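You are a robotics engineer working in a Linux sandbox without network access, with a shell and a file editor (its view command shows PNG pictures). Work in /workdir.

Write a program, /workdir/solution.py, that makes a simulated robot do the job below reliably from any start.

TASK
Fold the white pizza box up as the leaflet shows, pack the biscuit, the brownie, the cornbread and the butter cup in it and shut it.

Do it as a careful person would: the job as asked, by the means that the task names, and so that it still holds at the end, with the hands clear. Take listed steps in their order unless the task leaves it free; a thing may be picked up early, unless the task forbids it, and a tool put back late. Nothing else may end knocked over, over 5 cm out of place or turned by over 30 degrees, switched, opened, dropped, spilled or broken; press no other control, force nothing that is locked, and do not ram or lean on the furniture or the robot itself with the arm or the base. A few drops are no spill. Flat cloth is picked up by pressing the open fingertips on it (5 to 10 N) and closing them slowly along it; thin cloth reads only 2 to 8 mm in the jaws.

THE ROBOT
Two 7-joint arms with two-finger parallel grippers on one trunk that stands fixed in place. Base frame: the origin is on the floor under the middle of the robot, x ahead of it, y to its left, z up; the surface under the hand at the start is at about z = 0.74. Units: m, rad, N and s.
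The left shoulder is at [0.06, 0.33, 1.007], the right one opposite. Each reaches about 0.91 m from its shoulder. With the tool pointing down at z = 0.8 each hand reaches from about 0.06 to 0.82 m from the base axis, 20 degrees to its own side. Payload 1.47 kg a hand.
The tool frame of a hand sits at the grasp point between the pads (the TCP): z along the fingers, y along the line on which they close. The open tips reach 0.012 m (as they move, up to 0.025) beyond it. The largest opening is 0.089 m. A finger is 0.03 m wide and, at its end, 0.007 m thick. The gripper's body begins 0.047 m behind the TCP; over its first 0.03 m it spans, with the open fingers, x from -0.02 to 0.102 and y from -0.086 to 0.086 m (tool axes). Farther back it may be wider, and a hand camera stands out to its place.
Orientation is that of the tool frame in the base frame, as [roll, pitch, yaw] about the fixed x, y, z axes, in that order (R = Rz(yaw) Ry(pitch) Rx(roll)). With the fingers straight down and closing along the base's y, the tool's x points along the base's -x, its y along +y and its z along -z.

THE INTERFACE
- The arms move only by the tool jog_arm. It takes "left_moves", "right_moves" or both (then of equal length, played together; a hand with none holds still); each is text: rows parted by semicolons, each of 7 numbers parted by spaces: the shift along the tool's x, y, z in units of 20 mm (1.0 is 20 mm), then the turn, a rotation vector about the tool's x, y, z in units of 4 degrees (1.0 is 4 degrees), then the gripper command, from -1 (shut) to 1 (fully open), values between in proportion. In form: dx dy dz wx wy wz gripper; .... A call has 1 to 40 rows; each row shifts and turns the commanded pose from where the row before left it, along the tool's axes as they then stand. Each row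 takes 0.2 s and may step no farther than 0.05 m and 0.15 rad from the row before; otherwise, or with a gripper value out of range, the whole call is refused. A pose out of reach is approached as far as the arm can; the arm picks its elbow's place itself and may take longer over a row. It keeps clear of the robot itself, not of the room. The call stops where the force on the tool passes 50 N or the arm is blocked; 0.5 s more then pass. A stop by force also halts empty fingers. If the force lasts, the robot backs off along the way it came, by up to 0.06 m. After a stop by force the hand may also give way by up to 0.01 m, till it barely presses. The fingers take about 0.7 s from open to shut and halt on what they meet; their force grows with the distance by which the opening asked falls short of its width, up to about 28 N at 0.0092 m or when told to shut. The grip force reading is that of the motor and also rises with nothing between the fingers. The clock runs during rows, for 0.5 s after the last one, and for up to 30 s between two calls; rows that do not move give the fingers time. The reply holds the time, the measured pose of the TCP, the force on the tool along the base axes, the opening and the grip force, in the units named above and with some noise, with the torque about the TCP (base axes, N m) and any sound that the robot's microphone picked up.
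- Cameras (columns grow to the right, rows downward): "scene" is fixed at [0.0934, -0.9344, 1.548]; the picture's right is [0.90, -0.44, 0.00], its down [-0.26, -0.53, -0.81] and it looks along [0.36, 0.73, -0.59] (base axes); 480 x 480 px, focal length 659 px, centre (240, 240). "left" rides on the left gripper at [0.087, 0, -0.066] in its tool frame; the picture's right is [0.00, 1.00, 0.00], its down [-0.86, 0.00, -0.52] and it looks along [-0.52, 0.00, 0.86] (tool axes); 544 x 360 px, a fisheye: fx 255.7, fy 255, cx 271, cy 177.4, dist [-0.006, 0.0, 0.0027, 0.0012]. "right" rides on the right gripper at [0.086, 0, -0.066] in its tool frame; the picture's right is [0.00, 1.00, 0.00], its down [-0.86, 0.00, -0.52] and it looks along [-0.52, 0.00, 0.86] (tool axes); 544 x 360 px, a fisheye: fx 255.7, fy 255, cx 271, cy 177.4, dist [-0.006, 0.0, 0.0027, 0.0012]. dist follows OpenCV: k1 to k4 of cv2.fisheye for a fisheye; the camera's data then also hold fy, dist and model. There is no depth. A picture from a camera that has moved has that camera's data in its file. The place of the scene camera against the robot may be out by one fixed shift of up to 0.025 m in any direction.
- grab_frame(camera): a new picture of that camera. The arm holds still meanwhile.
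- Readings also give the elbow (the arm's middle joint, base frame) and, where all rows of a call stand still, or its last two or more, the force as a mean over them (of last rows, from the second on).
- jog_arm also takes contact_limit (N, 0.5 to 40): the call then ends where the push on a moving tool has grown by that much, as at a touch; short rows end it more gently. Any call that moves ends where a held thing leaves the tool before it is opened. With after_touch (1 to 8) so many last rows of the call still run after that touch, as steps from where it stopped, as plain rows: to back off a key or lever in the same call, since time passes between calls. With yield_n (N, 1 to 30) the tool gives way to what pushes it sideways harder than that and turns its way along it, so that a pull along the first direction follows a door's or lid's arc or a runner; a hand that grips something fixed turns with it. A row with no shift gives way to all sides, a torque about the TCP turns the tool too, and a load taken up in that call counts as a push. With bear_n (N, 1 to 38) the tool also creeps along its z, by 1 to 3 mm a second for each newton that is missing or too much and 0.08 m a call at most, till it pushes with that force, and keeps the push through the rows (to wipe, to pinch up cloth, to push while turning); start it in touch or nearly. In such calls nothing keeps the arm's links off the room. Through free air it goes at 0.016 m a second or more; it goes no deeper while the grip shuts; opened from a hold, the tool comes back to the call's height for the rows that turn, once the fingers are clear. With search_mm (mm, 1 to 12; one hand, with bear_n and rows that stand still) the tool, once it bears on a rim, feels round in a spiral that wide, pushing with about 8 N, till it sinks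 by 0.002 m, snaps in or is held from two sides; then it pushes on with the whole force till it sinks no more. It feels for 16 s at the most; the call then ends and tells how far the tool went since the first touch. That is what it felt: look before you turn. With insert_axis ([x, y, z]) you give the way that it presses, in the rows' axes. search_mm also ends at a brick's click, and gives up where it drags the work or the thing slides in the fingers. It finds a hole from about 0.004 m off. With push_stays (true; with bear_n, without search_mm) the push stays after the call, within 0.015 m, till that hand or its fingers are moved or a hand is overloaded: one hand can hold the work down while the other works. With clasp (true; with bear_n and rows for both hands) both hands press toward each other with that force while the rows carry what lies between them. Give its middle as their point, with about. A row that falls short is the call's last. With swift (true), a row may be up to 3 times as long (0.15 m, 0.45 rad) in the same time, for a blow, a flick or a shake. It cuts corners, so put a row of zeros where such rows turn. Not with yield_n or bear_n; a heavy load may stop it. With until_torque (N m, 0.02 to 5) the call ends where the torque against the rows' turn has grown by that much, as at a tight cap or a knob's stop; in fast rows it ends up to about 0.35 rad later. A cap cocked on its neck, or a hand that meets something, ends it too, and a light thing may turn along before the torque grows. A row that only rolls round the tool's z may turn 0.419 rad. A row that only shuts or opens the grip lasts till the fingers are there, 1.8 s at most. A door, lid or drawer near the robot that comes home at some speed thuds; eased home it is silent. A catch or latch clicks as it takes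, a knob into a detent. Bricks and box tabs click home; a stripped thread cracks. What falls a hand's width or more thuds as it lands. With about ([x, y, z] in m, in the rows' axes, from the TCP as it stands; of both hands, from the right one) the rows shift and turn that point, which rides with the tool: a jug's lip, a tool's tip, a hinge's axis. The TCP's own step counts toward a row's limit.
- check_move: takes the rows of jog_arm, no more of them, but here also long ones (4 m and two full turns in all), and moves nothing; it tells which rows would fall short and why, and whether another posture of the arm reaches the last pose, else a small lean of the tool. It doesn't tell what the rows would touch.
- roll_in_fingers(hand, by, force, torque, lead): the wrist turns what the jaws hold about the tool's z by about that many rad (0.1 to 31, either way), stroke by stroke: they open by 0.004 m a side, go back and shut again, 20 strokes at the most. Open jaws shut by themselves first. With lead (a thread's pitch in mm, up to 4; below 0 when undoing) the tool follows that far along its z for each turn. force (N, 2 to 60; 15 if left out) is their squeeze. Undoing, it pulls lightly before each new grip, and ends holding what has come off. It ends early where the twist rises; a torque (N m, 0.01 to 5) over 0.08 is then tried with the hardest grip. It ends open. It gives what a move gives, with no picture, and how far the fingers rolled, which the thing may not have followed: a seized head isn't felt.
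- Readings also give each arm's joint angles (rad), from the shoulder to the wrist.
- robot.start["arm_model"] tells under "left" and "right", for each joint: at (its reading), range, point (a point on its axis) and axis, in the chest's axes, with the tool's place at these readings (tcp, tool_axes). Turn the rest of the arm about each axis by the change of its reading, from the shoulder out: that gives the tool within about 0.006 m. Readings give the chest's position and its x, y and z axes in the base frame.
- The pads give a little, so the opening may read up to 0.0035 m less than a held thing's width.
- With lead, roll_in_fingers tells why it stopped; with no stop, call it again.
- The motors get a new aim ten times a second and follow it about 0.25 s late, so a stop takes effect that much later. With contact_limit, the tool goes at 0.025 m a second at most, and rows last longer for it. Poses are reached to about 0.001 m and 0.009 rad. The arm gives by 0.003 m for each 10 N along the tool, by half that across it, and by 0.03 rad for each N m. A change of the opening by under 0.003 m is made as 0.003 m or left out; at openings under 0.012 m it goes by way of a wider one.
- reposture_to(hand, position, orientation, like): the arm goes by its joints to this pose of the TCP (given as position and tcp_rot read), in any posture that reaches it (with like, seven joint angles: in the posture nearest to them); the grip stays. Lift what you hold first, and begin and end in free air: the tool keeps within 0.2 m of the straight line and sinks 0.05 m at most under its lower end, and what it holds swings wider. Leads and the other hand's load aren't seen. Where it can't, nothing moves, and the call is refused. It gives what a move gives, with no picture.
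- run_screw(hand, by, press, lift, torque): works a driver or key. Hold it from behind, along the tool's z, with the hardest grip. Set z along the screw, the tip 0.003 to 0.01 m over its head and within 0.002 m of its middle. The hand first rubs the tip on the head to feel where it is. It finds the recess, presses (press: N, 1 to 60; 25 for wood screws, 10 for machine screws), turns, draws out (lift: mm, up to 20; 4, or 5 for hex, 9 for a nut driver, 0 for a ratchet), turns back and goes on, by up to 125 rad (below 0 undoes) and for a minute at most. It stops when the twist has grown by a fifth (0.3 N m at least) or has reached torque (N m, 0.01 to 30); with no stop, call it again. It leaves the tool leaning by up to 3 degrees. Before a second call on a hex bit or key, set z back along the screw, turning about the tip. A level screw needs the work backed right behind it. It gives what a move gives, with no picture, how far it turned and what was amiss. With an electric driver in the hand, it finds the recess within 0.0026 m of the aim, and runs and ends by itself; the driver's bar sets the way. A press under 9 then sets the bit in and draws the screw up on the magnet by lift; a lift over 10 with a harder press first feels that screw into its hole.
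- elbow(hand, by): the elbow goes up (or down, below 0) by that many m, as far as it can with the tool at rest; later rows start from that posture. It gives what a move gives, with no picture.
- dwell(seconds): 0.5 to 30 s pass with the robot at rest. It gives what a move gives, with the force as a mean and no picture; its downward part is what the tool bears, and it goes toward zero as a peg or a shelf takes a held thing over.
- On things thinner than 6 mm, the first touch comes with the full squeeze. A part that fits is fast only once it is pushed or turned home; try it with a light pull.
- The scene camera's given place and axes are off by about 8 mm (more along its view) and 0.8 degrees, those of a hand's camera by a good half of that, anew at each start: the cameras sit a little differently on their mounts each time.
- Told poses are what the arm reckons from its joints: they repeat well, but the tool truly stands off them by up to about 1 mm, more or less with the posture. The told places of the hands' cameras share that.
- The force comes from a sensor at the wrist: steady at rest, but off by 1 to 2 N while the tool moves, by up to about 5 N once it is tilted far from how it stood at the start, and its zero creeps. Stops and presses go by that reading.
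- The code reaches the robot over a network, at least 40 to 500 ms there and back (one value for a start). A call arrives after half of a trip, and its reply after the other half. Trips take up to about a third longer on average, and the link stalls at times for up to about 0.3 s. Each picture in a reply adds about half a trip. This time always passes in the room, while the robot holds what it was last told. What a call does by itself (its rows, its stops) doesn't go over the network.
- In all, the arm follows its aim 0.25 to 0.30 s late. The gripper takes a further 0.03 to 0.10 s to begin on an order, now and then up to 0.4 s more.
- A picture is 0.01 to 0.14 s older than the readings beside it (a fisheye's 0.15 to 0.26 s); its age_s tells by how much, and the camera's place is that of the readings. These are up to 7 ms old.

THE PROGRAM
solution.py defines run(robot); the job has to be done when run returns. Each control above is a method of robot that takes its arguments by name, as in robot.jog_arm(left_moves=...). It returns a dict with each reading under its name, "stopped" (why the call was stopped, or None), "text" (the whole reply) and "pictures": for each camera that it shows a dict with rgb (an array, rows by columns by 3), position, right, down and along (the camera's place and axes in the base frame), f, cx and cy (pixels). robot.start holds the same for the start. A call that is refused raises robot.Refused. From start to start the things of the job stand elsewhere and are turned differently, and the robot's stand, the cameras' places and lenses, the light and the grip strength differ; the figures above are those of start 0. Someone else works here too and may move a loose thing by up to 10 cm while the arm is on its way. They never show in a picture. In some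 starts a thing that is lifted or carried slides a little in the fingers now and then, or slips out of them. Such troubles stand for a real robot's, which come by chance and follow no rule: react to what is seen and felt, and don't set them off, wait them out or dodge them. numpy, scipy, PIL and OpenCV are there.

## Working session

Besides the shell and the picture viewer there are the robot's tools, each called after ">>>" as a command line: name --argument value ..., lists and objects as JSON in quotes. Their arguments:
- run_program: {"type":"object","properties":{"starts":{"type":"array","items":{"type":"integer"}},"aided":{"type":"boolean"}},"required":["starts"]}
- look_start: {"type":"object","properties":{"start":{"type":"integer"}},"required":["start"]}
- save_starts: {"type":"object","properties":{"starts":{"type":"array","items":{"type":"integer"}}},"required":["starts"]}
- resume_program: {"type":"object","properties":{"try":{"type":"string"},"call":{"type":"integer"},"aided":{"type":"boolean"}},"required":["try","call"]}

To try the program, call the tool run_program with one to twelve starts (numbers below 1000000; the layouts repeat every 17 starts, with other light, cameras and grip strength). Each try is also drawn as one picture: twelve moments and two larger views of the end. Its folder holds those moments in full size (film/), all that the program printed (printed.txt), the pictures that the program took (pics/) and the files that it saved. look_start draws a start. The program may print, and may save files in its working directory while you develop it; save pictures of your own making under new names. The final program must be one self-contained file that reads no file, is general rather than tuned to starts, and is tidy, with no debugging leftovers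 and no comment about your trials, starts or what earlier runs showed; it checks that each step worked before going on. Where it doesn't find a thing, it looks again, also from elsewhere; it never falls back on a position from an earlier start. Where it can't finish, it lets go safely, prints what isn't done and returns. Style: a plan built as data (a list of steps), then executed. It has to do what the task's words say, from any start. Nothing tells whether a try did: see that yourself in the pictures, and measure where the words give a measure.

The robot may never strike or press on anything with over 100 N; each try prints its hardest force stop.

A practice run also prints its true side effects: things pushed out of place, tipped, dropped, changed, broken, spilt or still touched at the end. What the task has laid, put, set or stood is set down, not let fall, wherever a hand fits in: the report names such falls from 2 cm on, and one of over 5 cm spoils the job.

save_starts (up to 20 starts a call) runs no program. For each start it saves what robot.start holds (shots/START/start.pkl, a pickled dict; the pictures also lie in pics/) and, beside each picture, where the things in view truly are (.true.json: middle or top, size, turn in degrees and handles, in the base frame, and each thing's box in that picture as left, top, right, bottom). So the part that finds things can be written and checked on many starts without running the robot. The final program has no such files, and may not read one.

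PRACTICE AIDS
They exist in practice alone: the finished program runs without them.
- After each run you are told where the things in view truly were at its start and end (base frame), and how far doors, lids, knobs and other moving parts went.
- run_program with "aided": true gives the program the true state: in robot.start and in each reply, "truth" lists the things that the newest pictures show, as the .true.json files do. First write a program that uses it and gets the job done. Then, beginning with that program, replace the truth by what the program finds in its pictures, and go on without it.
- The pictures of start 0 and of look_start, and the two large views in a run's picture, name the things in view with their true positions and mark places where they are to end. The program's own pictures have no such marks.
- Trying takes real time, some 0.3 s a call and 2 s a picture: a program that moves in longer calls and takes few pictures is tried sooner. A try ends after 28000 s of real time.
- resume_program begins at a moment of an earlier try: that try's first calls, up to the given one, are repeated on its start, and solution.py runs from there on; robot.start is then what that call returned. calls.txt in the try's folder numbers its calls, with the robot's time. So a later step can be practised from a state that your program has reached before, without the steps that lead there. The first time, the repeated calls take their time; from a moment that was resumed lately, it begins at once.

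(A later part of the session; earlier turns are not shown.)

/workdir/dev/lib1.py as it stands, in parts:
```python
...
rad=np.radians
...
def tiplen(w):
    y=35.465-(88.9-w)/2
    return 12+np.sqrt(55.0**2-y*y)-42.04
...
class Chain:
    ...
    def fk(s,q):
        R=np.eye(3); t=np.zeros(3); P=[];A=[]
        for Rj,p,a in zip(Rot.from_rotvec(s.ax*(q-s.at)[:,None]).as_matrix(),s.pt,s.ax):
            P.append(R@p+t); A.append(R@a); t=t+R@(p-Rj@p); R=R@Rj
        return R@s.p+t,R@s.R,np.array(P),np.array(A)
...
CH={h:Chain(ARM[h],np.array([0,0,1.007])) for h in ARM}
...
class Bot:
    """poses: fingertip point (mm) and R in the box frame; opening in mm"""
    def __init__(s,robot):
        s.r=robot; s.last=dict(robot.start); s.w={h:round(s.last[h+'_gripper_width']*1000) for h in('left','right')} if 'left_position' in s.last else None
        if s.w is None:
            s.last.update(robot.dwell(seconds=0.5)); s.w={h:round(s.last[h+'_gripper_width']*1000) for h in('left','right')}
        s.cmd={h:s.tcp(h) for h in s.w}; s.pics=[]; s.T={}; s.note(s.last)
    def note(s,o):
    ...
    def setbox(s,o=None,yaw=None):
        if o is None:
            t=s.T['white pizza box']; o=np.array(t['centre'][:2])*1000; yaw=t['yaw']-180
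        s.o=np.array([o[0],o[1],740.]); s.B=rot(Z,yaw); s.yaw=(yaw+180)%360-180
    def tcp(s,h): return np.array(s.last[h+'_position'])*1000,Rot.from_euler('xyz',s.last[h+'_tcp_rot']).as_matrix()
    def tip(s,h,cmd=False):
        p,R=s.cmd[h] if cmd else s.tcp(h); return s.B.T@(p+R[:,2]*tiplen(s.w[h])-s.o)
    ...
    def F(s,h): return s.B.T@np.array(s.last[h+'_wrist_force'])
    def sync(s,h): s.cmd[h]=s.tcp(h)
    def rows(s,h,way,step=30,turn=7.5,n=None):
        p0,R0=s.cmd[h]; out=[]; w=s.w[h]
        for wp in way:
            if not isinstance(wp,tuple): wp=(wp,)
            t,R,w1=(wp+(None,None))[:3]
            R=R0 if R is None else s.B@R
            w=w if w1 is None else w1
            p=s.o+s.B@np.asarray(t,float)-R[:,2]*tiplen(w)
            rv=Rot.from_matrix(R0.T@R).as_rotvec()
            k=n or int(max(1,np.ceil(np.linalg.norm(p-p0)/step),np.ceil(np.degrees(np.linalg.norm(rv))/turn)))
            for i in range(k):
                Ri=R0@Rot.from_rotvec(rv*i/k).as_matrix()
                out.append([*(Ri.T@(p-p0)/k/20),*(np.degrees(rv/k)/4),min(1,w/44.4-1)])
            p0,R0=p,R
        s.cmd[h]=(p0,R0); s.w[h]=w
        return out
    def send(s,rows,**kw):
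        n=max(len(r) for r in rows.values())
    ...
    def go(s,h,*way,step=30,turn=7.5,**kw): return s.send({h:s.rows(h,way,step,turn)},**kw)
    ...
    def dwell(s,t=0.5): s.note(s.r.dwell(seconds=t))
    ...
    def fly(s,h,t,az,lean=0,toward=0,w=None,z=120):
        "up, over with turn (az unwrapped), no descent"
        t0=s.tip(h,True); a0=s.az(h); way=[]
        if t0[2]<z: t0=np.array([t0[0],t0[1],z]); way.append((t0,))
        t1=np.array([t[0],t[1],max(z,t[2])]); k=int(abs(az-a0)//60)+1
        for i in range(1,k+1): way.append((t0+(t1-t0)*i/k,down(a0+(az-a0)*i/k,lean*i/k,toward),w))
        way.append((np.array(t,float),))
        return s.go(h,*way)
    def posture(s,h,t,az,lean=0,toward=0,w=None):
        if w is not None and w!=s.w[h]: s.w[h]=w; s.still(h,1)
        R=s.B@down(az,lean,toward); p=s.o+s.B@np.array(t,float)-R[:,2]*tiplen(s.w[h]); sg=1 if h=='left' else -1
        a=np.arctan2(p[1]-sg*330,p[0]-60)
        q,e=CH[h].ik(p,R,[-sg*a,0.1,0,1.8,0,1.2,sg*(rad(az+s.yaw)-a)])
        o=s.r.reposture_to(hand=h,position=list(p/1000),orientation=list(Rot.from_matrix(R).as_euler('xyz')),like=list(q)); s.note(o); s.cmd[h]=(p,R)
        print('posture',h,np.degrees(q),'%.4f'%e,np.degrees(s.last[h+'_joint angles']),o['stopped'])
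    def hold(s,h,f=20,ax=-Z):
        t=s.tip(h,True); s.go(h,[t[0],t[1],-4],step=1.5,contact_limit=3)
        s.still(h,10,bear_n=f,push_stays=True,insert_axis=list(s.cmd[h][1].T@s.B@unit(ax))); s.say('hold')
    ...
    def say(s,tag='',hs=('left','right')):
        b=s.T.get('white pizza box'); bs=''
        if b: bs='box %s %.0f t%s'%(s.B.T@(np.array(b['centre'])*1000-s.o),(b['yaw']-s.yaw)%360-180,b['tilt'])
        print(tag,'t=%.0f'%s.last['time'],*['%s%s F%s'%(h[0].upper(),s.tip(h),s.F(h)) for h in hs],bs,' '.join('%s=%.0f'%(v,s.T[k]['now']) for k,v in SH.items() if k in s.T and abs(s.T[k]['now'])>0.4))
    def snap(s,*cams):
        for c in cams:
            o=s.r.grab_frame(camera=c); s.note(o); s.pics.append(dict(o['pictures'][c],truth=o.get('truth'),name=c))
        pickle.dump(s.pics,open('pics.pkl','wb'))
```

```bash
cd /workdir && cat > dev/e3.py <<'EOF'
def run(robot):
    b=Bot(robot); b.setbox([528,-17.5],-2.7)
    L,R='left','right'
    b.posture(R,[-50,-200,200],0,w=0); b.posture(L,[0,250,200],90,w=0)
    b.fly(L,[0,60,12],90,20,90)
    b.hold(L,30,[-0.4,0.2,-1])
    off=np.array([16,0,0])
    b.fly(R,np.array([-146,-40,6])-off,0)
    b.go(R,np.array([-146,-40,-4])-off,step=1,contact_limit=3); b.say('touch')
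    z0=(b.tip(R)+off)[2]
    if z0>4: return
    b.go(R,np.array([-146,-40,z0])-off)
    b.go(R,np.array([-130,-40,z0])-off,step=0.5,contact_limit=3); b.say('edge')
    t=b.tip(R,True)
    for k in range(8):
        t=t+[1,0,0]; b.go(R,t); b.say('pre')
        if b.F(R)[0]<-6: break
    r=47
    for a in [2,4,6,10,15,20,30,40,50]:
        b.go(R,t+[r*(1-np.cos(rad(a))),0,r*np.sin(rad(a))-a/15],step=2); b.say('a=%d'%a)
    b.snap('scene','right')
    if b.T['right side']['now']<20: return
    for u in [-115,-108,-100,-93,-100,-110,-120,-130,-93,-85,-75,-85,-95,-105,-120,-75,-65,-75,-85,-95,-110]:
        b.go(R,np.array([u,-40,28])-off,step=3); b.say('u=%d'%u,[R])
    b.dwell(10); b.say(); b.dwell(20); b.say()
    b.snap('scene','right')
EOF
cat dev/lib1.py dev/e3.py > solution.py
```

```text
(no output)
```

>>> run_program --starts '[0]' --aided true

```text
start 0: the program ran to its end; ended at 48 s after 30 calls; force stops 0; side effects: pie box is still touched; picture: runs/009_start0/film.png
truly, at the start (base frame, m): white pizza box middle [0.528, -0.017, 0.741], turned 177.0 degrees; biscuit middle [0.417, 0.245, 0.752], turned -11.0 degrees; white pizza box inside top [0.528, -0.019, 0.743], turned 177.0 degrees; brownie middle [0.585, 0.233, 0.751], turned 6.0 degrees; cornbread middle [0.771, 0.185, 0.752], turned 85.0 degrees; butter cup middle [0.681, 0.189, 0.75], turned 15.0 degrees; white pizza box right back ear middle [0.407, -0.132, 0.741], turned to 0.0 degrees (shut 90.0, open 0.0); white pizza box back wall middle [0.522, -0.138, 0.741], turned to -0.0 degrees (shut 90.0, open 0.0); white pizza box right side middle [0.413, -0.012, 0.741], turned to 0.0 degrees (shut 90.0, open 0.0); white pizza box right lid wing middle [0.411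, -0.252, 0.741], turned to 0.0 degrees (shut 90.0, open 0.0); white pizza box lid middle [0.517, -0.253, 0.741], turned to 0.0 degrees (shut 90.0, open 0.0); white pizza box left back ear middle [0.638, -0.143, 0.741], turned to 0.0 degrees (shut 90.0, open 0.0); white pizza box left side middle [0.644, -0.023, 0.741], turned to 0.0 degrees (shut 90.0, open 0.0); white pizza box right front ear middle [0.419, 0.11, 0.741], turned to -0.0 degrees (shut 90.0, open 0.0); white pizza box left lid wing middle [0.622, -0.262, 0.741], turned to 0.0 degrees (shut 90.0, open 0.0); white pizza box front wall middle [0.534, 0.103, 0.741], turned to -0.0 degrees (shut 90.0, open 0.0)
truly, at the end (base frame, m): white pizza box middle [0.528, -0.017, 0.741], turned 177.0 degrees; biscuit middle [0.417, 0.245, 0.752], turned -11.0 degrees; white pizza box inside top [0.528, -0.019, 0.743], turned 177.0 degrees; brownie middle [0.585, 0.233, 0.751], turned 6.0 degrees; cornbread middle [0.771, 0.185, 0.752], turned 85.0 degrees; butter cup middle [0.681, 0.189, 0.75], turned 15.0 degrees; white pizza box front wall middle [0.534, 0.103, 0.741], turned to 0.0 degrees (shut 90.0, open 0.0); white pizza box right side middle [0.413, -0.012, 0.742], turned to 1.2 degrees (shut 90.0, open 0.0); white pizza box wall top middle [0.535, 0.131, 0.741], turned to -0.0 degrees (shut 90.0, open 0.0); white pizza box right back ear middle [0.407, -0.132, 0.742], turned to -0.0 degrees (shut 90.0, open 0.0); white pizza box inner wall middle [0.537, 0.158, 0.741], turned to -0.0 degrees (shut 90.0, open 0.0); white pizza box right front ear middle [0.419, 0.111, 0.742], turned to 0.0 degrees (shut 90.0, open 0.0); white pizza box left front ear middle [0.65, 0.099, 0.741], turned to 0.0 degrees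 (shut 90.0, open 0.0); white pizza box left side middle [0.644, -0.023, 0.741], turned to 0.0 degrees (shut 90.0, open 0.0); white pizza box back wall middle [0.523, -0.138, 0.741], turned to 0.0 degrees (shut 90.0, open 0.0); white pizza box right lid wing middle [0.411, -0.251, 0.741], turned to 0.0 degrees (shut 90.0, open 0.0)
truly, parts that move: white pizza box right back ear turns from 90 (shut) to 0 (open) degrees: 0 at the start, 0 to 0 on the way, -0 at the end; white pizza box back wall turns from 90 (shut) to 0 (open) degrees: -0 at the start, -0 to -0 on the way, 0 at the end; white pizza box right side turns from 90 (shut) to 0 (open) degrees: 0 at the start, 0 to 2.3 on the way, 1.2 at the end; white pizza box right lid wing turns from 90 (shut) to 0 (open) degrees: 0 at the start, 0 to 0 on the way, 0 at the end; white pizza box lid turns from 90 (shut) to 0 (open) degrees: 0 at the start, 0 to 0 on the way, 0 at the end; white pizza box left back ear turns from 90 (shut) to 0 (open) degrees: 0 at the start, 0 to 0 on the way, 0 at the end; white pizza box left side turns from 90 (shut) to 0 (open) degrees: 0 at the start, 0 to 0 on the way, 0 at the end; white pizza box right front ear turns from 90 (shut) to 0 (open) degrees: -0 at the start, -0 to -0 on the way, 0 at the end
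```

```bash
cd /workdir; cat $(ls -d runs/* | tail -1)/log.txt
```

```text
posture right [ 15.7  -8.2   0.  126.4   0.   61.8  18.4] 0.0000 [ 17.6  -8.2  -1.9 126.4  -0.1  61.8  18.4] None
posture left [ 11.5   4.    0.  112.7   0.   63.3  98.8] 0.0001 [ 20.6   4.2  -9.4 112.6   0.8  63.3  98.2] None
hold t=20 L[ 0.2 60.   7.8] F[-2.9 -0.9 33.4] R[ -50.4 -200.2  200.3] F[ 0.  -0.2 -0.3] box [-0.   0.5  1. ] -0 t0 
touch t=26 L[ 0.3 60.   7.8] F[-2.8 -1.  33.1] R[-163.4  -40.     0.2] F[-0.1 -0.2 -0.1] box [-0.   0.5  1. ] -0 t0 
edge t=28 L[ 0.3 60.   7.8] F[-2.8 -0.9 33.2] R[-161.2  -39.6    0.3] F[0. 0. 0.] box [-0.   0.5  1. ] -0 t0 
pre t=30 L[ 0.3 60.   7.8] F[-2.8 -0.9 33.1] R[-160.7  -39.8    0.5] F[ 0.  -0.2  0.1] box [-0.   0.5  1. ] -0 t0 
pre t=30 L[ 0.3 60.   7.8] F[-2.8 -0.9 33.2] R[-159.4  -39.8    0.2] F[-0.1 -0.3 -0.1] box [-0.   0.5  1. ] -0 t0 
pre t=31 L[ 0.3 60.   7.8] F[-2.7 -1.  33.1] R[-158.2  -39.7    0.3] F[ 0.3 -0.6 -0.3] box [-0.   0.5  1. ] -0 t0 
pre t=32 L[ 0.3 60.   7.8] F[-3.  -0.8 33.6] R[-157.4  -39.5   -0. ] F[-0.3  0.2  0.1] box [-0.   0.5  1. ] -0 t0 
pre t=33 L[ 0.3 60.   7.8] F[-2.8 -0.8 33.2] R[-156.1  -39.4   -0.1] F[-0.7 -0.4  1.3] box [-0.   0.5  1. ] -0 t0 
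pre t=34 L[ 0.3 60.   7.8] F[-2.6 -0.9 32.9] R[-155.   -39.6    0.5] F[ 0.2 -0.1  0.3] box [-0.   0.5  1. ] -0 t0 
pre t=35 L[ 0.4 60.   7.8] F[-2.5 -0.9 32.8] R[-154.5  -40.3    0.2] F[-0.5  0.4  0.1] box [-0.   0.5  1. ] -0 t0 
pre t=36 L[ 0.4 60.   7.8] F[-2.6 -0.8 33.1] R[-154.4  -40.3    0.2] F[-2.4 -0.9  0.2] box [-0.   0.5  1. ] -0 t0 
a=2 t=37 L[ 0.4 60.   7.8] F[-2.7 -0.9 33.1] R[-154.3  -40.3    0.9] F[-2.6 -0.8 -1. ] box [-0.   0.5  1. ] -0 t0 rs=1
a=4 t=38 L[ 0.4 60.   7.8] F[-2.6 -0.8 33.1] R[-154.5  -40.2    2.5] F[-2.6 -0.6 -1. ] box [-0.   0.5  1. ] -0 t0 rs=2
a=6 t=39 L[ 0.4 60.   7.8] F[-2.5 -1.  33. ] R[-154.3  -39.9    4.4] F[-4.3 -0.   0.2] box [-0.   0.5  1. ] -0 t0 rs=2
a=10 t=40 L[ 0.4 60.   7.8] F[-2.6 -0.9 33. ] R[-151.7  -39.5    8.3] F[ 0.2  0.  -0.3] box [-0.   0.5  1. ] -0 t0 rs=1
a=15 t=41 L[ 0.4 60.   7.8] F[-2.7 -0.9 33. ] R[-152.   -39.4   10.9] F[ 0.1 -0.1 -0.2] box [-0.   0.5  1. ] -0 t0 rs=1
a=20 t=42 L[ 0.4 60.   7.8] F[-2.5 -0.8 32.9] R[-150.3  -39.6   15.3] F[ 0.1  0.  -0.5] box [-0.   0.5  1. ] -0 t0 rs=1
a=30 t=44 L[ 0.4 60.   7.8] F[-2.6 -0.7 33. ] R[-147.1  -40.    21.3] F[ 0.2 -0.1  0. ] box [-0.   0.5  1. ] -0 t0 rs=1
a=40 t=45 L[ 0.5 60.1  7.8] F[-2.5 -0.8 33. ] R[-142.3  -39.5   27.7] F[-0.4 -0.  -0.2] box [-0.   0.5  1. ] -0 t0 rs=1
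a=50 t=47 L[ 0.5 60.1  7.8] F[-2.4 -0.9 32.8] R[-136.4  -39.8   32.7] F[-0.2 -0.3  0. ] box [-0.   0.5  1. ] -0 t0 rs=1
```

```bash
cd /workdir && cat > dev/e3.py <<'EOF'
def run(robot):
    b=Bot(robot); b.setbox([528,-17.5],-2.7)
    L,R='left','right'
    b.posture(R,[-50,-200,200],0,w=0); b.posture(L,[0,250,200],90,w=0)
    b.fly(L,[0,60,12],90,20,90)
    b.hold(L,30,[-0.55,0.2,-1])
    off=np.array([16,0,0])
    for f,lag in [(6,15),(10,15),(10,5),(14,10)]:
        b.fly(R,np.array([-144,-40,6])-off,0,z=30)
        b.go(R,np.array([-144,-40,-4])-off,step=1,contact_limit=3); b.say('touch')
        z0=(b.tip(R)+off)[2]
        t=np.array([-139,-40,z0])-off
        for k in range(10):
            t=t+[1,0,0]; b.go(R,t,step=2); b.say('pre')
            if b.F(R)[0]<-f: break
        r=47
        for A in [(2,4,6),(9,12,15),(20,25,30),(35,40,45,50)]:
            b.go(R,*[t+[r*(1-np.cos(rad(a))),0,r*np.sin(rad(a))-min(2,a/lag)] for a in A],step=5); b.say('a=%d'%A[-1])
            if b.T['right side']['now']<A[-1]/2: break
        else: break
    b.snap('scene','right')
    if b.T['right side']['now']<20: return
    for u in [-115,-108,-100,-93,-100,-110,-120,-130,-93,-85,-75,-85,-95,-105,-120,-75,-65,-75,-85,-95,-110]:
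        b.go(R,np.array([u,-40,28])-off,step=3); b.say('u=%d'%u,[R])
    b.dwell(10); b.say(); b.dwell(20); b.say()
    b.snap('scene','right')
EOF
cat dev/lib1.py dev/e3.py > solution.py
```

```text
(no output)
```

>>> run_program --starts '[0]' --aided true

```text
start 0: the program ran to its end; ended at 73 s after 50 calls; force stops 0; side effects: pie box is still touched; pie box right side is still touched; picture: runs/010_start0/film.png
truly, at the start (base frame, m): white pizza box middle [0.528, -0.017, 0.741], turned 177.0 degrees; biscuit middle [0.417, 0.245, 0.752], turned -11.0 degrees; white pizza box inside top [0.528, -0.019, 0.743], turned 177.0 degrees; brownie middle [0.585, 0.233, 0.751], turned 6.0 degrees; cornbread middle [0.771, 0.185, 0.752], turned 85.0 degrees; butter cup middle [0.681, 0.189, 0.75], turned 15.0 degrees; white pizza box right back ear middle [0.407, -0.132, 0.741], turned to 0.0 degrees (shut 90.0, open 0.0); white pizza box back wall middle [0.522, -0.138, 0.741], turned to -0.0 degrees (shut 90.0, open 0.0); white pizza box right side middle [0.413, -0.012, 0.741], turned to 0.0 degrees (shut 90.0, open 0.0); white pizza box right lid wing middle [0.411, -0.252, 0.741], turned to 0.0 degrees (shut 90.0, open 0.0); white pizza box lid middle [0.517, -0.253, 0.741], turned to 0.0 degrees (shut 90.0, open 0.0); white pizza box left back ear middle [0.638, -0.143, 0.741], turned to 0.0 degrees (shut 90.0, open 0.0); white pizza box left side middle [0.644, -0.023, 0.741], turned to 0.0 degrees (shut 90.0, open 0.0); white pizza box right front ear middle [0.419, 0.11, 0.741], turned to -0.0 degrees (shut 90.0, open 0.0); white pizza box left lid wing middle [0.622, -0.262, 0.741], turned to 0.0 degrees (shut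 90.0, open 0.0); white pizza box front wall middle [0.534, 0.103, 0.741], turned to -0.0 degrees (shut 90.0, open 0.0)
truly, at the end (base frame, m): white pizza box middle [0.531, -0.016, 0.741], turned 179.0 degrees; biscuit middle [0.417, 0.245, 0.752], turned -11.0 degrees; white pizza box inside top [0.531, -0.018, 0.743], turned 179.0 degrees; brownie middle [0.585, 0.233, 0.751], turned 6.0 degrees; cornbread middle [0.771, 0.185, 0.752], turned 85.0 degrees; butter cup middle [0.681, 0.189, 0.75], turned 15.0 degrees; white pizza box right side middle [0.415, -0.014, 0.742], turned to 1.7 degrees (shut 90.0, open 0.0); white pizza box front wall middle [0.533, 0.105, 0.742], turned to 0.0 degrees (shut 90.0, open 0.0); white pizza box wall top middle [0.534, 0.132, 0.742], turned to -0.0 degrees (shut 90.0, open 0.0); white pizza box right back ear middle [0.413, -0.134, 0.742], turned to 0.0 degrees (shut 90.0, open 0.0); white pizza box inner wall middle [0.534, 0.159, 0.742], turned to -0.0 degrees (shut 90.0, open 0.0); white pizza box right front ear middle [0.418, 0.109, 0.742], turned to 0.0 degrees (shut 90.0, open 0.0); white pizza box left front ear middle [0.649, 0.104, 0.742], turned to 0.0 degrees (shut 90.0, open 0.0); white pizza box left side middle [0.647, -0.018, 0.742], turned to 0.0 degrees (shut 90.0, open 0.0); white pizza box back wall middle [0.529, -0.137, 0.741], turned to 0.0 degrees (shut 90.0, open 0.0); white pizza box right lid wing middle [0.421, -0.254, 0.742], turned to 0.0 degrees (shut 90.0, open 0.0)
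truly, parts that move: white pizza box right back ear turns from 90 (shut) to 0 (open) degrees: 0 at the start, 0 to 0 on the way, 0 at the end; white pizza box back wall turns from 90 (shut) to 0 (open) degrees: -0 at the start, -0 to -0 on the way, 0 at the end; white pizza box right side turns from 90 (shut) to 0 (open) degrees: 0 at the start, 0 to 2.8 on the way, 1.7 at the end; white pizza box right lid wing turns from 90 (shut) to 0 (open) degrees: 0 at the start, 0 to 0 on the way, 0 at the end; white pizza box lid turns from 90 (shut) to 0 (open) degrees: 0 at the start, 0 to 0 on the way, 0 at the end; white pizza box left back ear turns from 90 (shut) to 0 (open) degrees: 0 at the start, 0 to 0 on the way, 0 at the end; white pizza box left side turns from 90 (shut) to 0 (open) degrees: 0 at the start, 0 to 0 on the way, 0 at the end; white pizza box right front ear turns from 90 (shut) to 0 (open) degrees: -0 at the start, -0 to -0 on the way, 0 at the end
```

```bash
cd /workdir; cat $(ls -d runs/* | tail -1)/log.txt
```

```text
posture right [ 15.7  -8.2   0.  126.4   0.   61.8  18.4] 0.0000 [ 17.6  -8.2  -1.9 126.4  -0.1  61.8  18.4] None
posture left [ 11.5   4.    0.  112.7   0.   63.3  98.8] 0.0001 [ 20.6   4.2  -9.4 112.6   0.8  63.3  98.2] None
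hold t=20 L[ 0.2 60.   7.9] F[ 4.2 -3.1 31.3] R[ -50.3 -200.3  200.2] F[ 0.  -0.2 -0.3] box [-0.   0.5  1. ] -0 t0 
touch t=26 L[ 0.1 60.1  7.9] F[ 3.9 -3.  31.2] R[-160.1  -39.9    0.2] F[ 0.  -0.1  0.1] box [-0.   0.5  1. ] -0 t0 
pre t=28 L[ 0.1 60.1  7.9] F[ 3.9 -2.8 31.4] R[-154.6  -40.2    0.2] F[-2.1 -0.4  0.5] box [-0.   0.5  1. ] -0 t0 
pre t=29 L[ 0.1 60.1  7.9] F[ 4.  -3.  31.2] R[-154.6  -40.2    0.2] F[-4.3 -0.2  1.1] box [-0.   0.5  1. ] -0 t0 
pre t=30 L[ 0.1 60.1  7.9] F[ 4.1 -3.  31.1] R[-154.6  -40.2    0.3] F[-5.8  0.2  1.4] box [-0.   0.5  1. ] -0 t0 
pre t=31 L[ 0.1 60.1  7.9] F[ 4.3 -2.9 31. ] R[-154.6  -40.2    0.3] F[-8.3 -0.9  2.8] box [-0.   0.5  1. ] -0 t0 
a=6 t=32 L[ 0.1 60.1  7.9] F[ 4.1 -2.9 31.1] R[-154.4  -40.4    2.6] F[-6.6  0.2 -1.5] box [-0.   0.5  1. ] -0 t0 rs=3
touch t=36 L[ 0.1 60.2  7.9] F[ 3.8 -2.7 31.4] R[-159.7  -39.7    0.2] F[-0.2 -0.3  1.3] box [-0.   0.5  1. ] -0 t0 
pre t=38 L[ 0.1 60.2  7.9] F[ 3.7 -2.6 31.4] R[-154.4  -40.     0.6] F[-0.5 -0.5 -0.4] box [-0.   0.5  1. ] -0 t0 
pre t=39 L[ 0.1 60.2  7.9] F[ 3.8 -2.7 31.1] R[-154.4  -39.9    0.1] F[-2.7 -1.3  1.9] box [-0.   0.5  1. ] -0 t0 
pre t=40 L[ 0.1 60.2  7.9] F[ 3.8 -2.6 31.3] R[-154.4  -40.     0.2] F[-3.8 -0.7  1.3] box [-0.   0.5  1. ] -0 t0 
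pre t=41 L[ 0.1 60.2  7.9] F[ 3.8 -2.7 31.4] R[-154.4  -40.     0.2] F[-3.8 -0.7  1. ] box [-0.   0.5  1. ] -0 t0 
pre t=42 L[-0.  60.2  7.9] F[ 3.9 -2.6 31.2] R[-154.4  -39.9    0.2] F[-6.2 -1.8  2.7] box [-0.   0.5  1. ] -0 t0 
pre t=43 L[-0.  60.3  7.9] F[ 3.9 -2.7 31.1] R[-154.4  -39.9    0.2] F[-7.7 -1.6  3.2] box [-0.   0.5  1. ] -0 t0 
pre t=44 L[-0.  60.3  7.9] F[ 4.2 -2.7 30.8] R[-154.3  -39.9    0.3] F[-10.3  -2.9   4.8] box [-0.   0.5  1. ] -0 t0 
a=6 t=45 L[ 0.1 60.3  7.9] F[ 3.9 -2.6 31.3] R[-154.3  -40.1    2.1] F[-7.9 -1.4 -1.2] box [-0.   0.5  1. ] -0 t0 rs=2
touch t=49 L[ 0.1 60.4  7.8] F[ 3.7 -2.5 31.4] R[-160.7  -39.4    0.1] F[ 0.   0.  -0.1] box [-0.   0.5  1. ] 1 t0 
pre t=50 L[ 0.1 60.4  7.8] F[ 3.6 -2.4 31.5] R[-154.2  -40.1    0.4] F[-0.6 -0.4  0.1] box [-0.   0.5  1. ] 1 t0 
pre t=51 L[-0.1 60.4  7.8] F[ 3.6 -2.3 31.5] R[-154.1  -39.9    0.1] F[-2.4 -1.2  2. ] box [-0.   0.5  1. ] 1 t0 
pre t=52 L[-0.1 60.4  7.9] F[ 3.7 -2.3 31.3] R[-154.1  -39.9    0.1] F[-3.3 -0.5  1.1] box [-0.   0.5  1. ] 1 t0 
pre t=53 L[-0.1 60.4  7.9] F[ 3.8 -2.5 31.2] R[-154.1  -39.9    0.2] F[-5.  -0.2  1.5] box [-0.   0.5  1. ] 1 t0 
pre t=54 L[-0.1 60.4  7.8] F[ 3.8 -2.4 31.1] R[-154.1  -40.     0.2] F[-7.5 -1.6  3. ] box [-0.   0.5  1. ] 1 t0 
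pre t=55 L[-0.  60.4  7.8] F[ 3.8 -2.5 31.1] R[-154.   -40.     0.2] F[-9.1 -1.1  3.6] box [-0.   0.5  1. ] 1 t0 
pre t=56 L[-0.  60.4  7.8] F[ 3.9 -2.6 31. ] R[-154.   -40.1    0.2] F[-9.  -1.2  3.4] box [-0.   0.5  1. ] 1 t0 
pre t=57 L[ 0.1 60.4  7.8] F[ 4.1 -2.5 30.8] R[-154.   -40.     0.3] F[-11.3  -2.4   5. ] box [-0.   0.5  1. ] 1 t0 
a=6 t=58 L[ 0.1 60.5  7.7] F[ 3.9 -2.3 31. ] R[-153.2  -40.4    1. ] F[-9.  -0.8 -0.8] box [1.  0.5 1. ] 1 t0 rs=1
touch t=62 L[ 0.  60.6  7.7] F[ 3.6 -2.  31.4] R[-160.6  -40.4    0.2] F[ 0.1  0.3 -0.2] box [1.  0.5 1. ] 1 t0 
pre t=63 L[ 0.  60.6  7.7] F[ 3.6 -1.9 31.4] R[-153.7  -39.9    0.2] F[0. 0. 0.] box [1.  0.5 1. ] 1 t0 
pre t=64 L[ 0.  60.7  7.7] F[ 3.6 -2.  31.5] R[-152.9  -39.3    0.3] F[-1.  -0.   0.4] box [1.  0.5 1. ] 1 t0 
pre t=65 L[ 0.  60.7  7.7] F[ 3.7 -2.  31.3] R[-152.9  -39.4    0.4] F[-2.   1.  -0.3] box [1.  0.5 1. ] 1 t0 
pre t=66 L[ 0.  60.7  7.7] F[ 3.8 -2.  31.2] R[-152.8  -39.6    0.4] F[-4.5  0.4  0.8] box [1.  0.5 1. ] 1 t0 
pre t=67 L[ 0.  60.7  7.7] F[ 3.9 -2.  31.1] R[-152.8  -39.6    0.5] F[-5.9  0.8  1.5] box [1.  0.5 1. ] 1 t0 
pre t=68 L[ 0.1 60.7  7.7] F[ 3.9 -2.1 31. ] R[-152.8  -39.6    0.5] F[-8.1 -0.1  2.8] box [1.  0.5 1. ] 1 t0 
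pre t=69 L[ 0.1 60.7  7.7] F[ 4.1 -2.  30.9] R[-152.7  -39.7    0.5] F[-9.2  0.3  3.4] box [1.  0.5 1. ] 1 t0 
pre t=70 L[ 0.2 60.9  7.7] F[ 4.3 -2.1 30.8] R[-152.2  -40.     0.3] F[-10.6   0.1   3.6] box [2.  0.6 1. ] 1 t0 
pre t=70 L[ 0.3 61.   7.7] F[ 4.3 -2.  30.8] R[-152.   -40.1    0.3] F[-11.8  -1.2   4.8] box [1.9 1.6 1. ] 1 t0 
pre t=72 L[ 0.4 61.3  7.4] F[ 4.4 -1.8 30.5] R[-151.5  -40.6    0.5] F[-12.2  -1.2   4.9] box [1.9 1.6 1. ] 2 t0 
a=6 t=73 L[ 0.6 61.5  7.4] F[ 4.5 -1.4 31.2] R[-150.4  -40.9    1.8] F[-8.4 -1.4 -0.8] box [2.9 1.6 1. ] 2 t0 rs=2
```

```bash
cd /workdir && python3 - <<'EOF'
s=open('dev/lib1.py').read()
s=s.replace("""            t,R,w1=(wp+(None,None))[:3]
            R=R0 if R is None else s.B@R
""","""            t,R,w1,f=(wp+(None,None,None))[:4]
            R=s.aim[h] if R is None else s.B@R
            s.aim[h]=R
""").replace("""            rv=Rot.from_matrix(R0.T@R)""","""            if f is not None:
                tp,_,P,A=CH[h].fk(np.array(s.last[h+'_joint angles'])); tp=tp+R[:,2]*tiplen(w)
                Jv=np.cross(A,(tp-P)/1000); dq=Jv@(s.B@np.array(f,float))/KJ
                R1=Rot.from_rotvec(A.T@dq).as_matrix()@R
                p=p+Jv.T@dq*1000+(R-R1)[:,2]*tiplen(w); R=R1
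            rv=Rot.from_matrix(R0.T@R)""")
s=s.replace("SH={","KJ=np.array([1500,1500,1000,1000,1000,800,800.])\nSH={")
s=s.replace("s.pics=[];","s.pics=[]; s.aim={h:s.cmd[h][1] for h in s.w}; s.hist=[];")
s=s.replace("def sync(s,h): s.cmd[h]=s.tcp(h)","def sync(s,h): s.cmd[h]=s.tcp(h); s.aim[h]=s.cmd[h][1]")
s=s.replace("""                break
        return o""","""                break
        s.hist.append((dict(s.cmd),list(rows),{k:v for k,v in o.items() if k!='pictures'})); pickle.dump(s.hist,open('hist.pkl','wb'))
        return o""")
open('dev/lib1.py','w').write(s)
EOF
cat > dev/e3.py <<'EOF'
def run(robot):
    b=Bot(robot); b.setbox([528,-17.5],-2.7)
    L,R='left','right'
    b.posture(R,[-50,-200,200],0,w=0); b.posture(L,[0,250,200],90,w=0)
    b.fly(L,[0,60,12],90,20,90)
    b.hold(L,30,[-0.55,0.2,-1])
    off=np.array([15.5,0,0])
    for f,lag in [(6,15),(8,15),(8,5)]:
        b.fly(R,np.array([-144,-40,6])-off,0,z=30)
        b.go(R,np.array([-144,-40,-4])-off,step=1,contact_limit=3); b.say('touch',[R])
        z0=(b.tip(R)+off)[2]
        t=np.array([-139,-40,z0])-off
        b.go(R,t,(t,None,None,[f,0,0]),step=2); b.say('pre',[R])
        r=47
        for A in [(2,4,6),(9,12,15),(20,25,30),(35,40,45,50)]:
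            b.go(R,*[(t+[r*(1-np.cos(rad(a))),0,r*np.sin(rad(a))-min(2,a/lag)],None,None,[f*min(1,(60-a)/40),0,1]) for a in A],step=5); b.say('a=%d'%A[-1],[R])
            if b.T['right side']['now']<A[-1]/2-3: break
        else: break
    b.snap('scene','right')
    if b.T['right side']['now']<20: return
    for u in [-115,-108,-100,-93,-100,-110,-120,-130,-93,-85,-75,-85,-95,-105,-120,-75,-65,-75,-85,-95,-110]:
        b.go(R,np.array([u,-40,28])-off,step=3); b.say('u=%d'%u,[R])
    b.dwell(10); b.say(); b.dwell(20); b.say()
    b.snap('scene','right')
EOF
cat dev/lib1.py dev/e3.py > solution.py
```

```text
(no output)
```

>>> run_program --starts '[0]' --aided true

```text
start 0: the program ran to its end; ended at 47 s after 24 calls; force stops 0; side effects: pie box is still touched; picture: runs/011_start0/film.png
truly, at the start (base frame, m): white pizza box middle [0.528, -0.017, 0.741], turned 177.0 degrees; biscuit middle [0.417, 0.245, 0.752], turned -11.0 degrees; white pizza box inside top [0.528, -0.019, 0.743], turned 177.0 degrees; brownie middle [0.585, 0.233, 0.751], turned 6.0 degrees; cornbread middle [0.771, 0.185, 0.752], turned 85.0 degrees; butter cup middle [0.681, 0.189, 0.75], turned 15.0 degrees; white pizza box right back ear middle [0.407, -0.132, 0.741], turned to 0.0 degrees (shut 90.0, open 0.0); white pizza box back wall middle [0.522, -0.138, 0.741], turned to -0.0 degrees (shut 90.0, open 0.0); white pizza box right side middle [0.413, -0.012, 0.741], turned to 0.0 degrees (shut 90.0, open 0.0); white pizza box right lid wing middle [0.411, -0.252, 0.741], turned to 0.0 degrees (shut 90.0, open 0.0); white pizza box lid middle [0.517, -0.253, 0.741], turned to 0.0 degrees (shut 90.0, open 0.0); white pizza box left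 back ear middle [0.638, -0.143, 0.741], turned to 0.0 degrees (shut 90.0, open 0.0); white pizza box left side middle [0.644, -0.023, 0.741], turned to 0.0 degrees (shut 90.0, open 0.0); white pizza box right front ear middle [0.419, 0.11, 0.741], turned to -0.0 degrees (shut 90.0, open 0.0); white pizza box left lid wing middle [0.622, -0.262, 0.741], turned to 0.0 degrees (shut 90.0, open 0.0); white pizza box front wall middle [0.534, 0.103, 0.741], turned to -0.0 degrees (shut 90.0, open 0.0)
truly, at the end (base frame, m): white pizza box middle [0.528, -0.017, 0.741], turned 177.0 degrees; biscuit middle [0.417, 0.245, 0.752], turned -11.0 degrees; white pizza box inside top [0.528, -0.019, 0.743], turned 177.0 degrees; brownie middle [0.585, 0.233, 0.751], turned 6.0 degrees; cornbread middle [0.771, 0.185, 0.752], turned 85.0 degrees; butter cup middle [0.681, 0.189, 0.75], turned 15.0 degrees; white pizza box front wall middle [0.534, 0.103, 0.741], turned to 0.0 degrees (shut 90.0, open 0.0); white pizza box right side middle [0.413, -0.012, 0.742], turned to 0.4 degrees (shut 90.0, open 0.0); white pizza box wall top middle [0.535, 0.131, 0.742], turned to -0.0 degrees (shut 90.0, open 0.0); white pizza box right back ear middle [0.407, -0.132, 0.742], turned to 0.0 degrees (shut 90.0, open 0.0); white pizza box inner wall middle [0.536, 0.158, 0.742], turned to -0.0 degrees (shut 90.0, open 0.0); white pizza box right front ear middle [0.418, 0.11, 0.742], turned to 0.0 degrees (shut 90.0, open 0.0); white pizza box left front ear middle [0.649, 0.1, 0.741], turned to 0.0 degrees (shut 90.0, open 0.0); white pizza box left side middle [0.644, -0.023, 0.741], turned to 0.0 degrees (shut 90.0, open 0.0); white pizza box back wall middle [0.523, -0.138, 0.741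], turned to 0.0 degrees (shut 90.0, open 0.0); white pizza box right lid wing middle [0.411, -0.252, 0.742], turned to 0.0 degrees (shut 90.0, open 0.0)
truly, parts that move: white pizza box right back ear turns from 90 (shut) to 0 (open) degrees: 0 at the start, 0 to 0 on the way, 0 at the end; white pizza box back wall turns from 90 (shut) to 0 (open) degrees: -0 at the start, -0 to -0 on the way, 0 at the end; white pizza box right side turns from 90 (shut) to 0 (open) degrees: 0 at the start, 0 to 4.8 on the way, 0.4 at the end; white pizza box right lid wing turns from 90 (shut) to 0 (open) degrees: 0 at the start, 0 to 0 on the way, 0 at the end; white pizza box lid turns from 90 (shut) to 0 (open) degrees: 0 at the start, 0 to 0 on the way, 0 at the end; white pizza box left back ear turns from 90 (shut) to 0 (open) degrees: 0 at the start, 0 to 0 on the way, 0 at the end; white pizza box left side turns from 90 (shut) to 0 (open) degrees: 0 at the start, 0 to 0 on the way, 0 at the end; white pizza box right front ear turns from 90 (shut) to 0 (open) degrees: -0 at the start, -0 to -0 on the way, 0 at the end
```

```bash
cd /workdir; cat $(ls -d runs/* | tail -1)/log.txt
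```

```text
posture right [ 15.7  -8.2   0.  126.4   0.   61.8  18.4] 0.0000 [ 17.6  -8.2  -1.9 126.3   0.   62.   18.6] None
posture left [ 11.5   4.    0.  112.7   0.   63.3  98.8] 0.0001 [ 19.8   4.1  -8.5 112.7   0.6  63.2  98.2] None
hold t=20 L[ 0.6 59.8  7.9] F[ 4.7 -3.  32. ] R[ -50.5 -200.   200.8] F[ 0.1 -0.3  0.1] box [-0.   0.5  1. ] -0 t0 
touch t=26 R[-160.9  -38.7    0.2] F[ 0.2 -0.1  0.2] box [-0.   0.5  1. ] -0 t0 
pre t=28 R[-154.4  -40.2    0.4] F[-3.5  0.3  0.8] box [-0.   0.5  1. ] -0 t0 
a=6 t=29 R[-154.2  -40.4    4.4] F[-4.1  0.8 -1. ] box [-0.   0.5  1. ] -0 t0 rs=4
a=15 t=30 R[-150.2  -39.7   12.2] F[ 0.1 -0.1  0. ] box [-0.   0.5  1. ] -0 t0 rs=1
touch t=34 R[-159.9  -40.     0.1] F[-0.1 -0.   0. ] box [-0.   0.5  1. ] -0 t0 rs=1
pre t=36 R[-154.4  -40.     0.2] F[-5.2 -0.6  0.4] box [-0.   0.5  1. ] -0 t0 rs=1
a=6 t=37 R[-154.1  -40.2    3.7] F[-5.9  0.9 -1.9] box [-0.   0.5  1. ] -0 t0 rs=5
a=15 t=38 R[-149.1  -39.9   13.2] F[-0.7 -0.2 -0.4] box [-0.   0.5  1. ] -0 t0 
touch t=42 R[-159.3  -40.3    0.1] F[ 0.1 -0.2  0. ] box [-0.   0.5  1. ] -0 t0 
pre t=44 R[-154.3  -40.6    0.3] F[-5.2 -0.8  0.7] box [-0.   0.5  1. ] -0 t0 
a=6 t=45 R[-154.2  -40.6    3.1] F[-5.5 -1.9 -1.3] box [-0.   0.5  1. ] -0 t0 rs=3
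a=15 t=46 R[-149.2  -39.4   12.1] F[0.1 0.2 0. ] box [-0.   0.5  1. ] -0 t0 
```

```bash
cd /workdir && sed -i "s/'%s=%.0f'%(v,s.T/'%s=%.1f'%(v,s.T/" dev/lib1.py && cat > dev/e3.py <<'EOF'
def run(robot):
    b=Bot(robot); b.setbox([528,-17.5],-2.7)
    L,R='left','right'
    b.posture(R,[-50,-200,200],0,w=0); b.posture(L,[0,250,200],90,w=0)
    b.fly(L,[0,60,12],90,20,90)
    b.hold(L,36,[-0.55,0.2,-1])
    off=np.array([15.5,0,0]); r=47
    def pre(f):
        b.fly(R,np.array([-144,-30,6])-off,0,z=10)
        b.go(R,np.array([-144,-30,-4])-off,step=1,contact_limit=3)
        z0=(b.tip(R)+off)[2]
        t=np.array([-139,-30,z0])-off
        b.go(R,t,(t,None,None,[f,0,0]),step=2); b.say('pre',[R]); return t
    arc=lambda a:np.array([r*(1-np.cos(rad(a))),0,r*np.sin(rad(a))])
    t=pre(10)
    b.go(R,(t+arc(3),None,None,[10,0,1]),step=1); b.say('3',[R])
    for i in range(3): b.dwell(1); b.say('',[R])
    for a in (4.5,6,7.5,9,10.5,12,14):
        b.go(R,(t+arc(a),None,None,[10,0,1]),step=1); b.say(a,[R])
        if b.F(R)[0]>-2: break
    b.go(R,b.tip(R)+[-10,0,0]); b.say('off',[R])
    for f,A in [(10,[8,16,24,32,40]),(10,[20,40])]:
        t=pre(f)
        b.go(R,*[(t+arc(a),None,None,[f*min(1,(60-a)/40),0,0]) for a in A],step=40); b.say('fast',[R])
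        if b.T['right side']['now']>20: break
    b.snap('right')
    if b.T['right side']['now']<20: return
    for u in [-115,-108,-100,-93,-100,-110,-120,-130,-93,-85,-75,-85,-95,-105,-120,-75,-65,-75,-85,-95,-110]:
        b.go(R,np.array([u,-30,28])-off,step=3); b.say('u=%d'%u,[R])
    b.dwell(10); b.say(); b.dwell(20); b.say()
    b.snap('scene','right')
EOF
cat dev/lib1.py dev/e3.py > solution.py
```

```text
(no output)
```

>>> run_program --starts '[0]' --aided true

```text
start 0: the program ran to its end; ended at 55 s after 29 calls; force stops 0; side effects: pie box is still touched; picture: runs/012_start0/film.png
truly, at the start (base frame, m): white pizza box middle [0.528, -0.017, 0.741], turned 177.0 degrees; biscuit middle [0.417, 0.245, 0.752], turned -11.0 degrees; white pizza box inside top [0.528, -0.019, 0.743], turned 177.0 degrees; brownie middle [0.585, 0.233, 0.751], turned 6.0 degrees; cornbread middle [0.771, 0.185, 0.752], turned 85.0 degrees; butter cup middle [0.681, 0.189, 0.75], turned 15.0 degrees; white pizza box right back ear middle [0.407, -0.132, 0.741], turned to 0.0 degrees (shut 90.0, open 0.0); white pizza box back wall middle [0.522, -0.138, 0.741], turned to -0.0 degrees (shut 90.0, open 0.0); white pizza box right side middle [0.413, -0.012, 0.741], turned to 0.0 degrees (shut 90.0, open 0.0); white pizza box right lid wing middle [0.411, -0.252, 0.741], turned to 0.0 degrees (shut 90.0, open 0.0); white pizza box lid middle [0.517, -0.253, 0.741], turned to 0.0 degrees (shut 90.0, open 0.0); white pizza box left back ear middle [0.638, -0.143, 0.741], turned to 0.0 degrees (shut 90.0, open 0.0); white pizza box left side middle [0.644, -0.023, 0.741], turned to 0.0 degrees (shut 90.0, open 0.0); white pizza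 box right front ear middle [0.419, 0.11, 0.741], turned to -0.0 degrees (shut 90.0, open 0.0); white pizza box left lid wing middle [0.622, -0.262, 0.741], turned to 0.0 degrees (shut 90.0, open 0.0); white pizza box front wall middle [0.534, 0.103, 0.741], turned to -0.0 degrees (shut 90.0, open 0.0)
truly, at the end (base frame, m): white pizza box middle [0.528, -0.017, 0.741], turned 177.0 degrees; biscuit middle [0.417, 0.245, 0.752], turned -11.0 degrees; white pizza box inside top [0.528, -0.019, 0.743], turned 177.0 degrees; brownie middle [0.585, 0.233, 0.751], turned 6.0 degrees; cornbread middle [0.771, 0.185, 0.752], turned 85.0 degrees; butter cup middle [0.681, 0.189, 0.75], turned 15.0 degrees; white pizza box front wall middle [0.534, 0.104, 0.742], turned to 0.0 degrees (shut 90.0, open 0.0); white pizza box right side middle [0.413, -0.012, 0.742], turned to 0.0 degrees (shut 90.0, open 0.0); white pizza box wall top middle [0.535, 0.131, 0.742], turned to -0.0 degrees (shut 90.0, open 0.0); white pizza box right back ear middle [0.408, -0.132, 0.742], turned to 0.0 degrees (shut 90.0, open 0.0); white pizza box inner wall middle [0.536, 0.158, 0.742], turned to -0.0 degrees (shut 90.0, open 0.0); white pizza box right front ear middle [0.418, 0.11, 0.742], turned to 0.0 degrees (shut 90.0, open 0.0); white pizza box left front ear middle [0.649, 0.1, 0.742], turned to 0.0 degrees (shut 90.0, open 0.0); white pizza box left side middle [0.644, -0.022, 0.741], turned to 0.0 degrees (shut 90.0, open 0.0); white pizza box back wall middle [0.523, -0.138, 0.741], turned to 0.0 degrees (shut 90.0, open 0.0); white pizza box right lid wing middle [0.412, -0.252, 0.742], turned to 0.0 degrees (shut 90.0, open 0.0)
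truly, parts that move: white pizza box right back ear turns from 90 (shut) to 0 (open) degrees: 0 at the start, 0 to 0 on the way, 0 at the end; white pizza box back wall turns from 90 (shut) to 0 (open) degrees: -0 at the start, -0 to -0 on the way, 0 at the end; white pizza box right side turns from 90 (shut) to 0 (open) degrees: 0 at the start, 0 to 6.4 on the way, 0 at the end; white pizza box right lid wing turns from 90 (shut) to 0 (open) degrees: 0 at the start, 0 to 0 on the way, 0 at the end; white pizza box lid turns from 90 (shut) to 0 (open) degrees: 0 at the start, 0 to 0 on the way, 0 at the end; white pizza box left back ear turns from 90 (shut) to 0 (open) degrees: 0 at the start, 0 to 0 on the way, 0 at the end; white pizza box left side turns from 90 (shut) to 0 (open) degrees: 0 at the start, 0 to 0 on the way, 0 at the end; white pizza box right front ear turns from 90 (shut) to 0 (open) degrees: -0 at the start, -0 to -0 on the way, 0 at the end
```

```bash
cd /workdir; tail -n +3 $(ls -d runs/* | tail -1)/log.txt
```

```text
hold t=20 L[ 0.6 59.8  7.8] F[ 5.5 -3.9 38.5] R[ -50.6 -200.   200.9] F[ 0.1 -0.3  0.1] box [-0.   0.5  1. ] -0 t0 
pre t=28 R[-154.6  -30.1    0.2] F[-6.3  0.3  0.6] box [-0.   0.5  1. ] -0 t0 
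3 t=29 R[-154.4  -30.1    1.7] F[-6.3 -0.8 -1.2] box [-0.   0.5  1. ] -0 t0 rs=1.8
 t=31 R[-154.4  -30.1    1.7] F[-6.3 -0.9 -1.3] box [-0.   0.5  1. ] -0 t0 rs=1.8
 t=33 R[-154.4  -30.1    1.7] F[-6.2 -0.9 -1.4] box [-0.   0.5  1. ] -0 t0 rs=1.8
 t=34 R[-154.3  -30.1    1.7] F[-6.1 -1.  -1.2] box [-0.   0.5  1. ] -0 t0 rs=1.8
4.5 t=36 R[-154.   -30.     2.9] F[-6.3 -0.8 -1.9] box [-0.   0.5  1. ] -0 t0 rs=3.1
6 t=37 R[-154.   -29.9    3.9] F[-6.1 -0.7 -2. ] box [-0.   0.5  1. ] -0 t0 rs=4.4
7.5 t=38 R[-153.9  -30.1    5.5] F[-5.8 -0.6 -2.5] box [-0.   0.5  1. ] -0 t0 rs=6.2
9 t=39 R[-153.8  -30.1    5.9] F[-6.1 -0.4 -2.4] box [-0.   0.5  1. ] -0 t0 rs=6.4
10.5 t=40 R[-149.2  -29.6   10.6] F[ 0.   0.  -0.1] box [-0.   0.5  1. ] -0 t0 rs=0.5
off t=41 R[-158.4  -30.1   10.9] F[ 0.  -0.6  0.5] box [-0.   0.5  1. ] -0 t0 rs=0.5
pre t=46 R[-154.2  -30.2    0.1] F[-6.2 -0.1  0.4] box [-0.   0.5  1. ] -0 t0 
fast t=48 R[-141.2  -30.    31.4] F[ 0.   0.  -0.1] box [-0.   0.5  1. ] -0 t0 
pre t=54 R[-154.1  -30.8    0.3] F[-6.3  0.   0.2] box [-0.   0.5  1. ] -0 t0 
fast t=55 R[-141.3  -30.6   31. ] F[-0.1 -0.1  0. ] box [-0.   0.5  1. ] -0 t0 
```

```bash
cd /workdir && cat > dev/e3.py <<'EOF'
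def run(robot):
    b=Bot(robot); b.setbox([528,-17.5],-2.7)
    L,R='left','right'
    b.posture(R,[-50,-200,200],-90,w=0); b.posture(L,[0,250,200],90,w=0)
    b.fly(L,[60,-10,12],90,20,90)
    b.hold(L,38,[-0.6,0.2,-1])
    off=np.array([7,0,0]); r=47; V=-50
    def pre(f):
        b.fly(R,np.array([-144,V,6])-off,-90,z=10)
        b.go(R,np.array([-144,V,-4])-off,step=1,contact_limit=3)
        z0=(b.tip(R)+off)[2]
        t=np.array([-139,V,z0])-off
        b.go(R,t,(t,None,None,[f,0,0]),step=2); b.say('pre'); return t
    arc=lambda a:np.array([r*(1-np.cos(rad(a))),0,r*np.sin(rad(a))])
    f=24
    t=pre(f)
    for a in (3,6,9,12,15,18,22,26,30,35,40,45,50):
        b.go(R,(t+arc(a),None,None,[f*min(1,(65-a)/40),0,3]),step=1); b.say(a,[R])
        if b.F(R)[0]>-1: break
    b.snap('right')
    if b.T['right side']['now']<20: return
    for u in [-115,-108,-100,-93,-100,-110,-120,-130,-93,-85,-75,-85,-95,-105,-120,-75,-65,-75,-85,-95,-110]:
        b.go(R,np.array([u,V,28])-off,step=3); b.say('u=%d'%u,[R])
    b.dwell(10); b.say(); b.dwell(20); b.say()
    b.snap('scene','right')
EOF
cat dev/lib1.py dev/e3.py > solution.py
```

```text
(no output)
```

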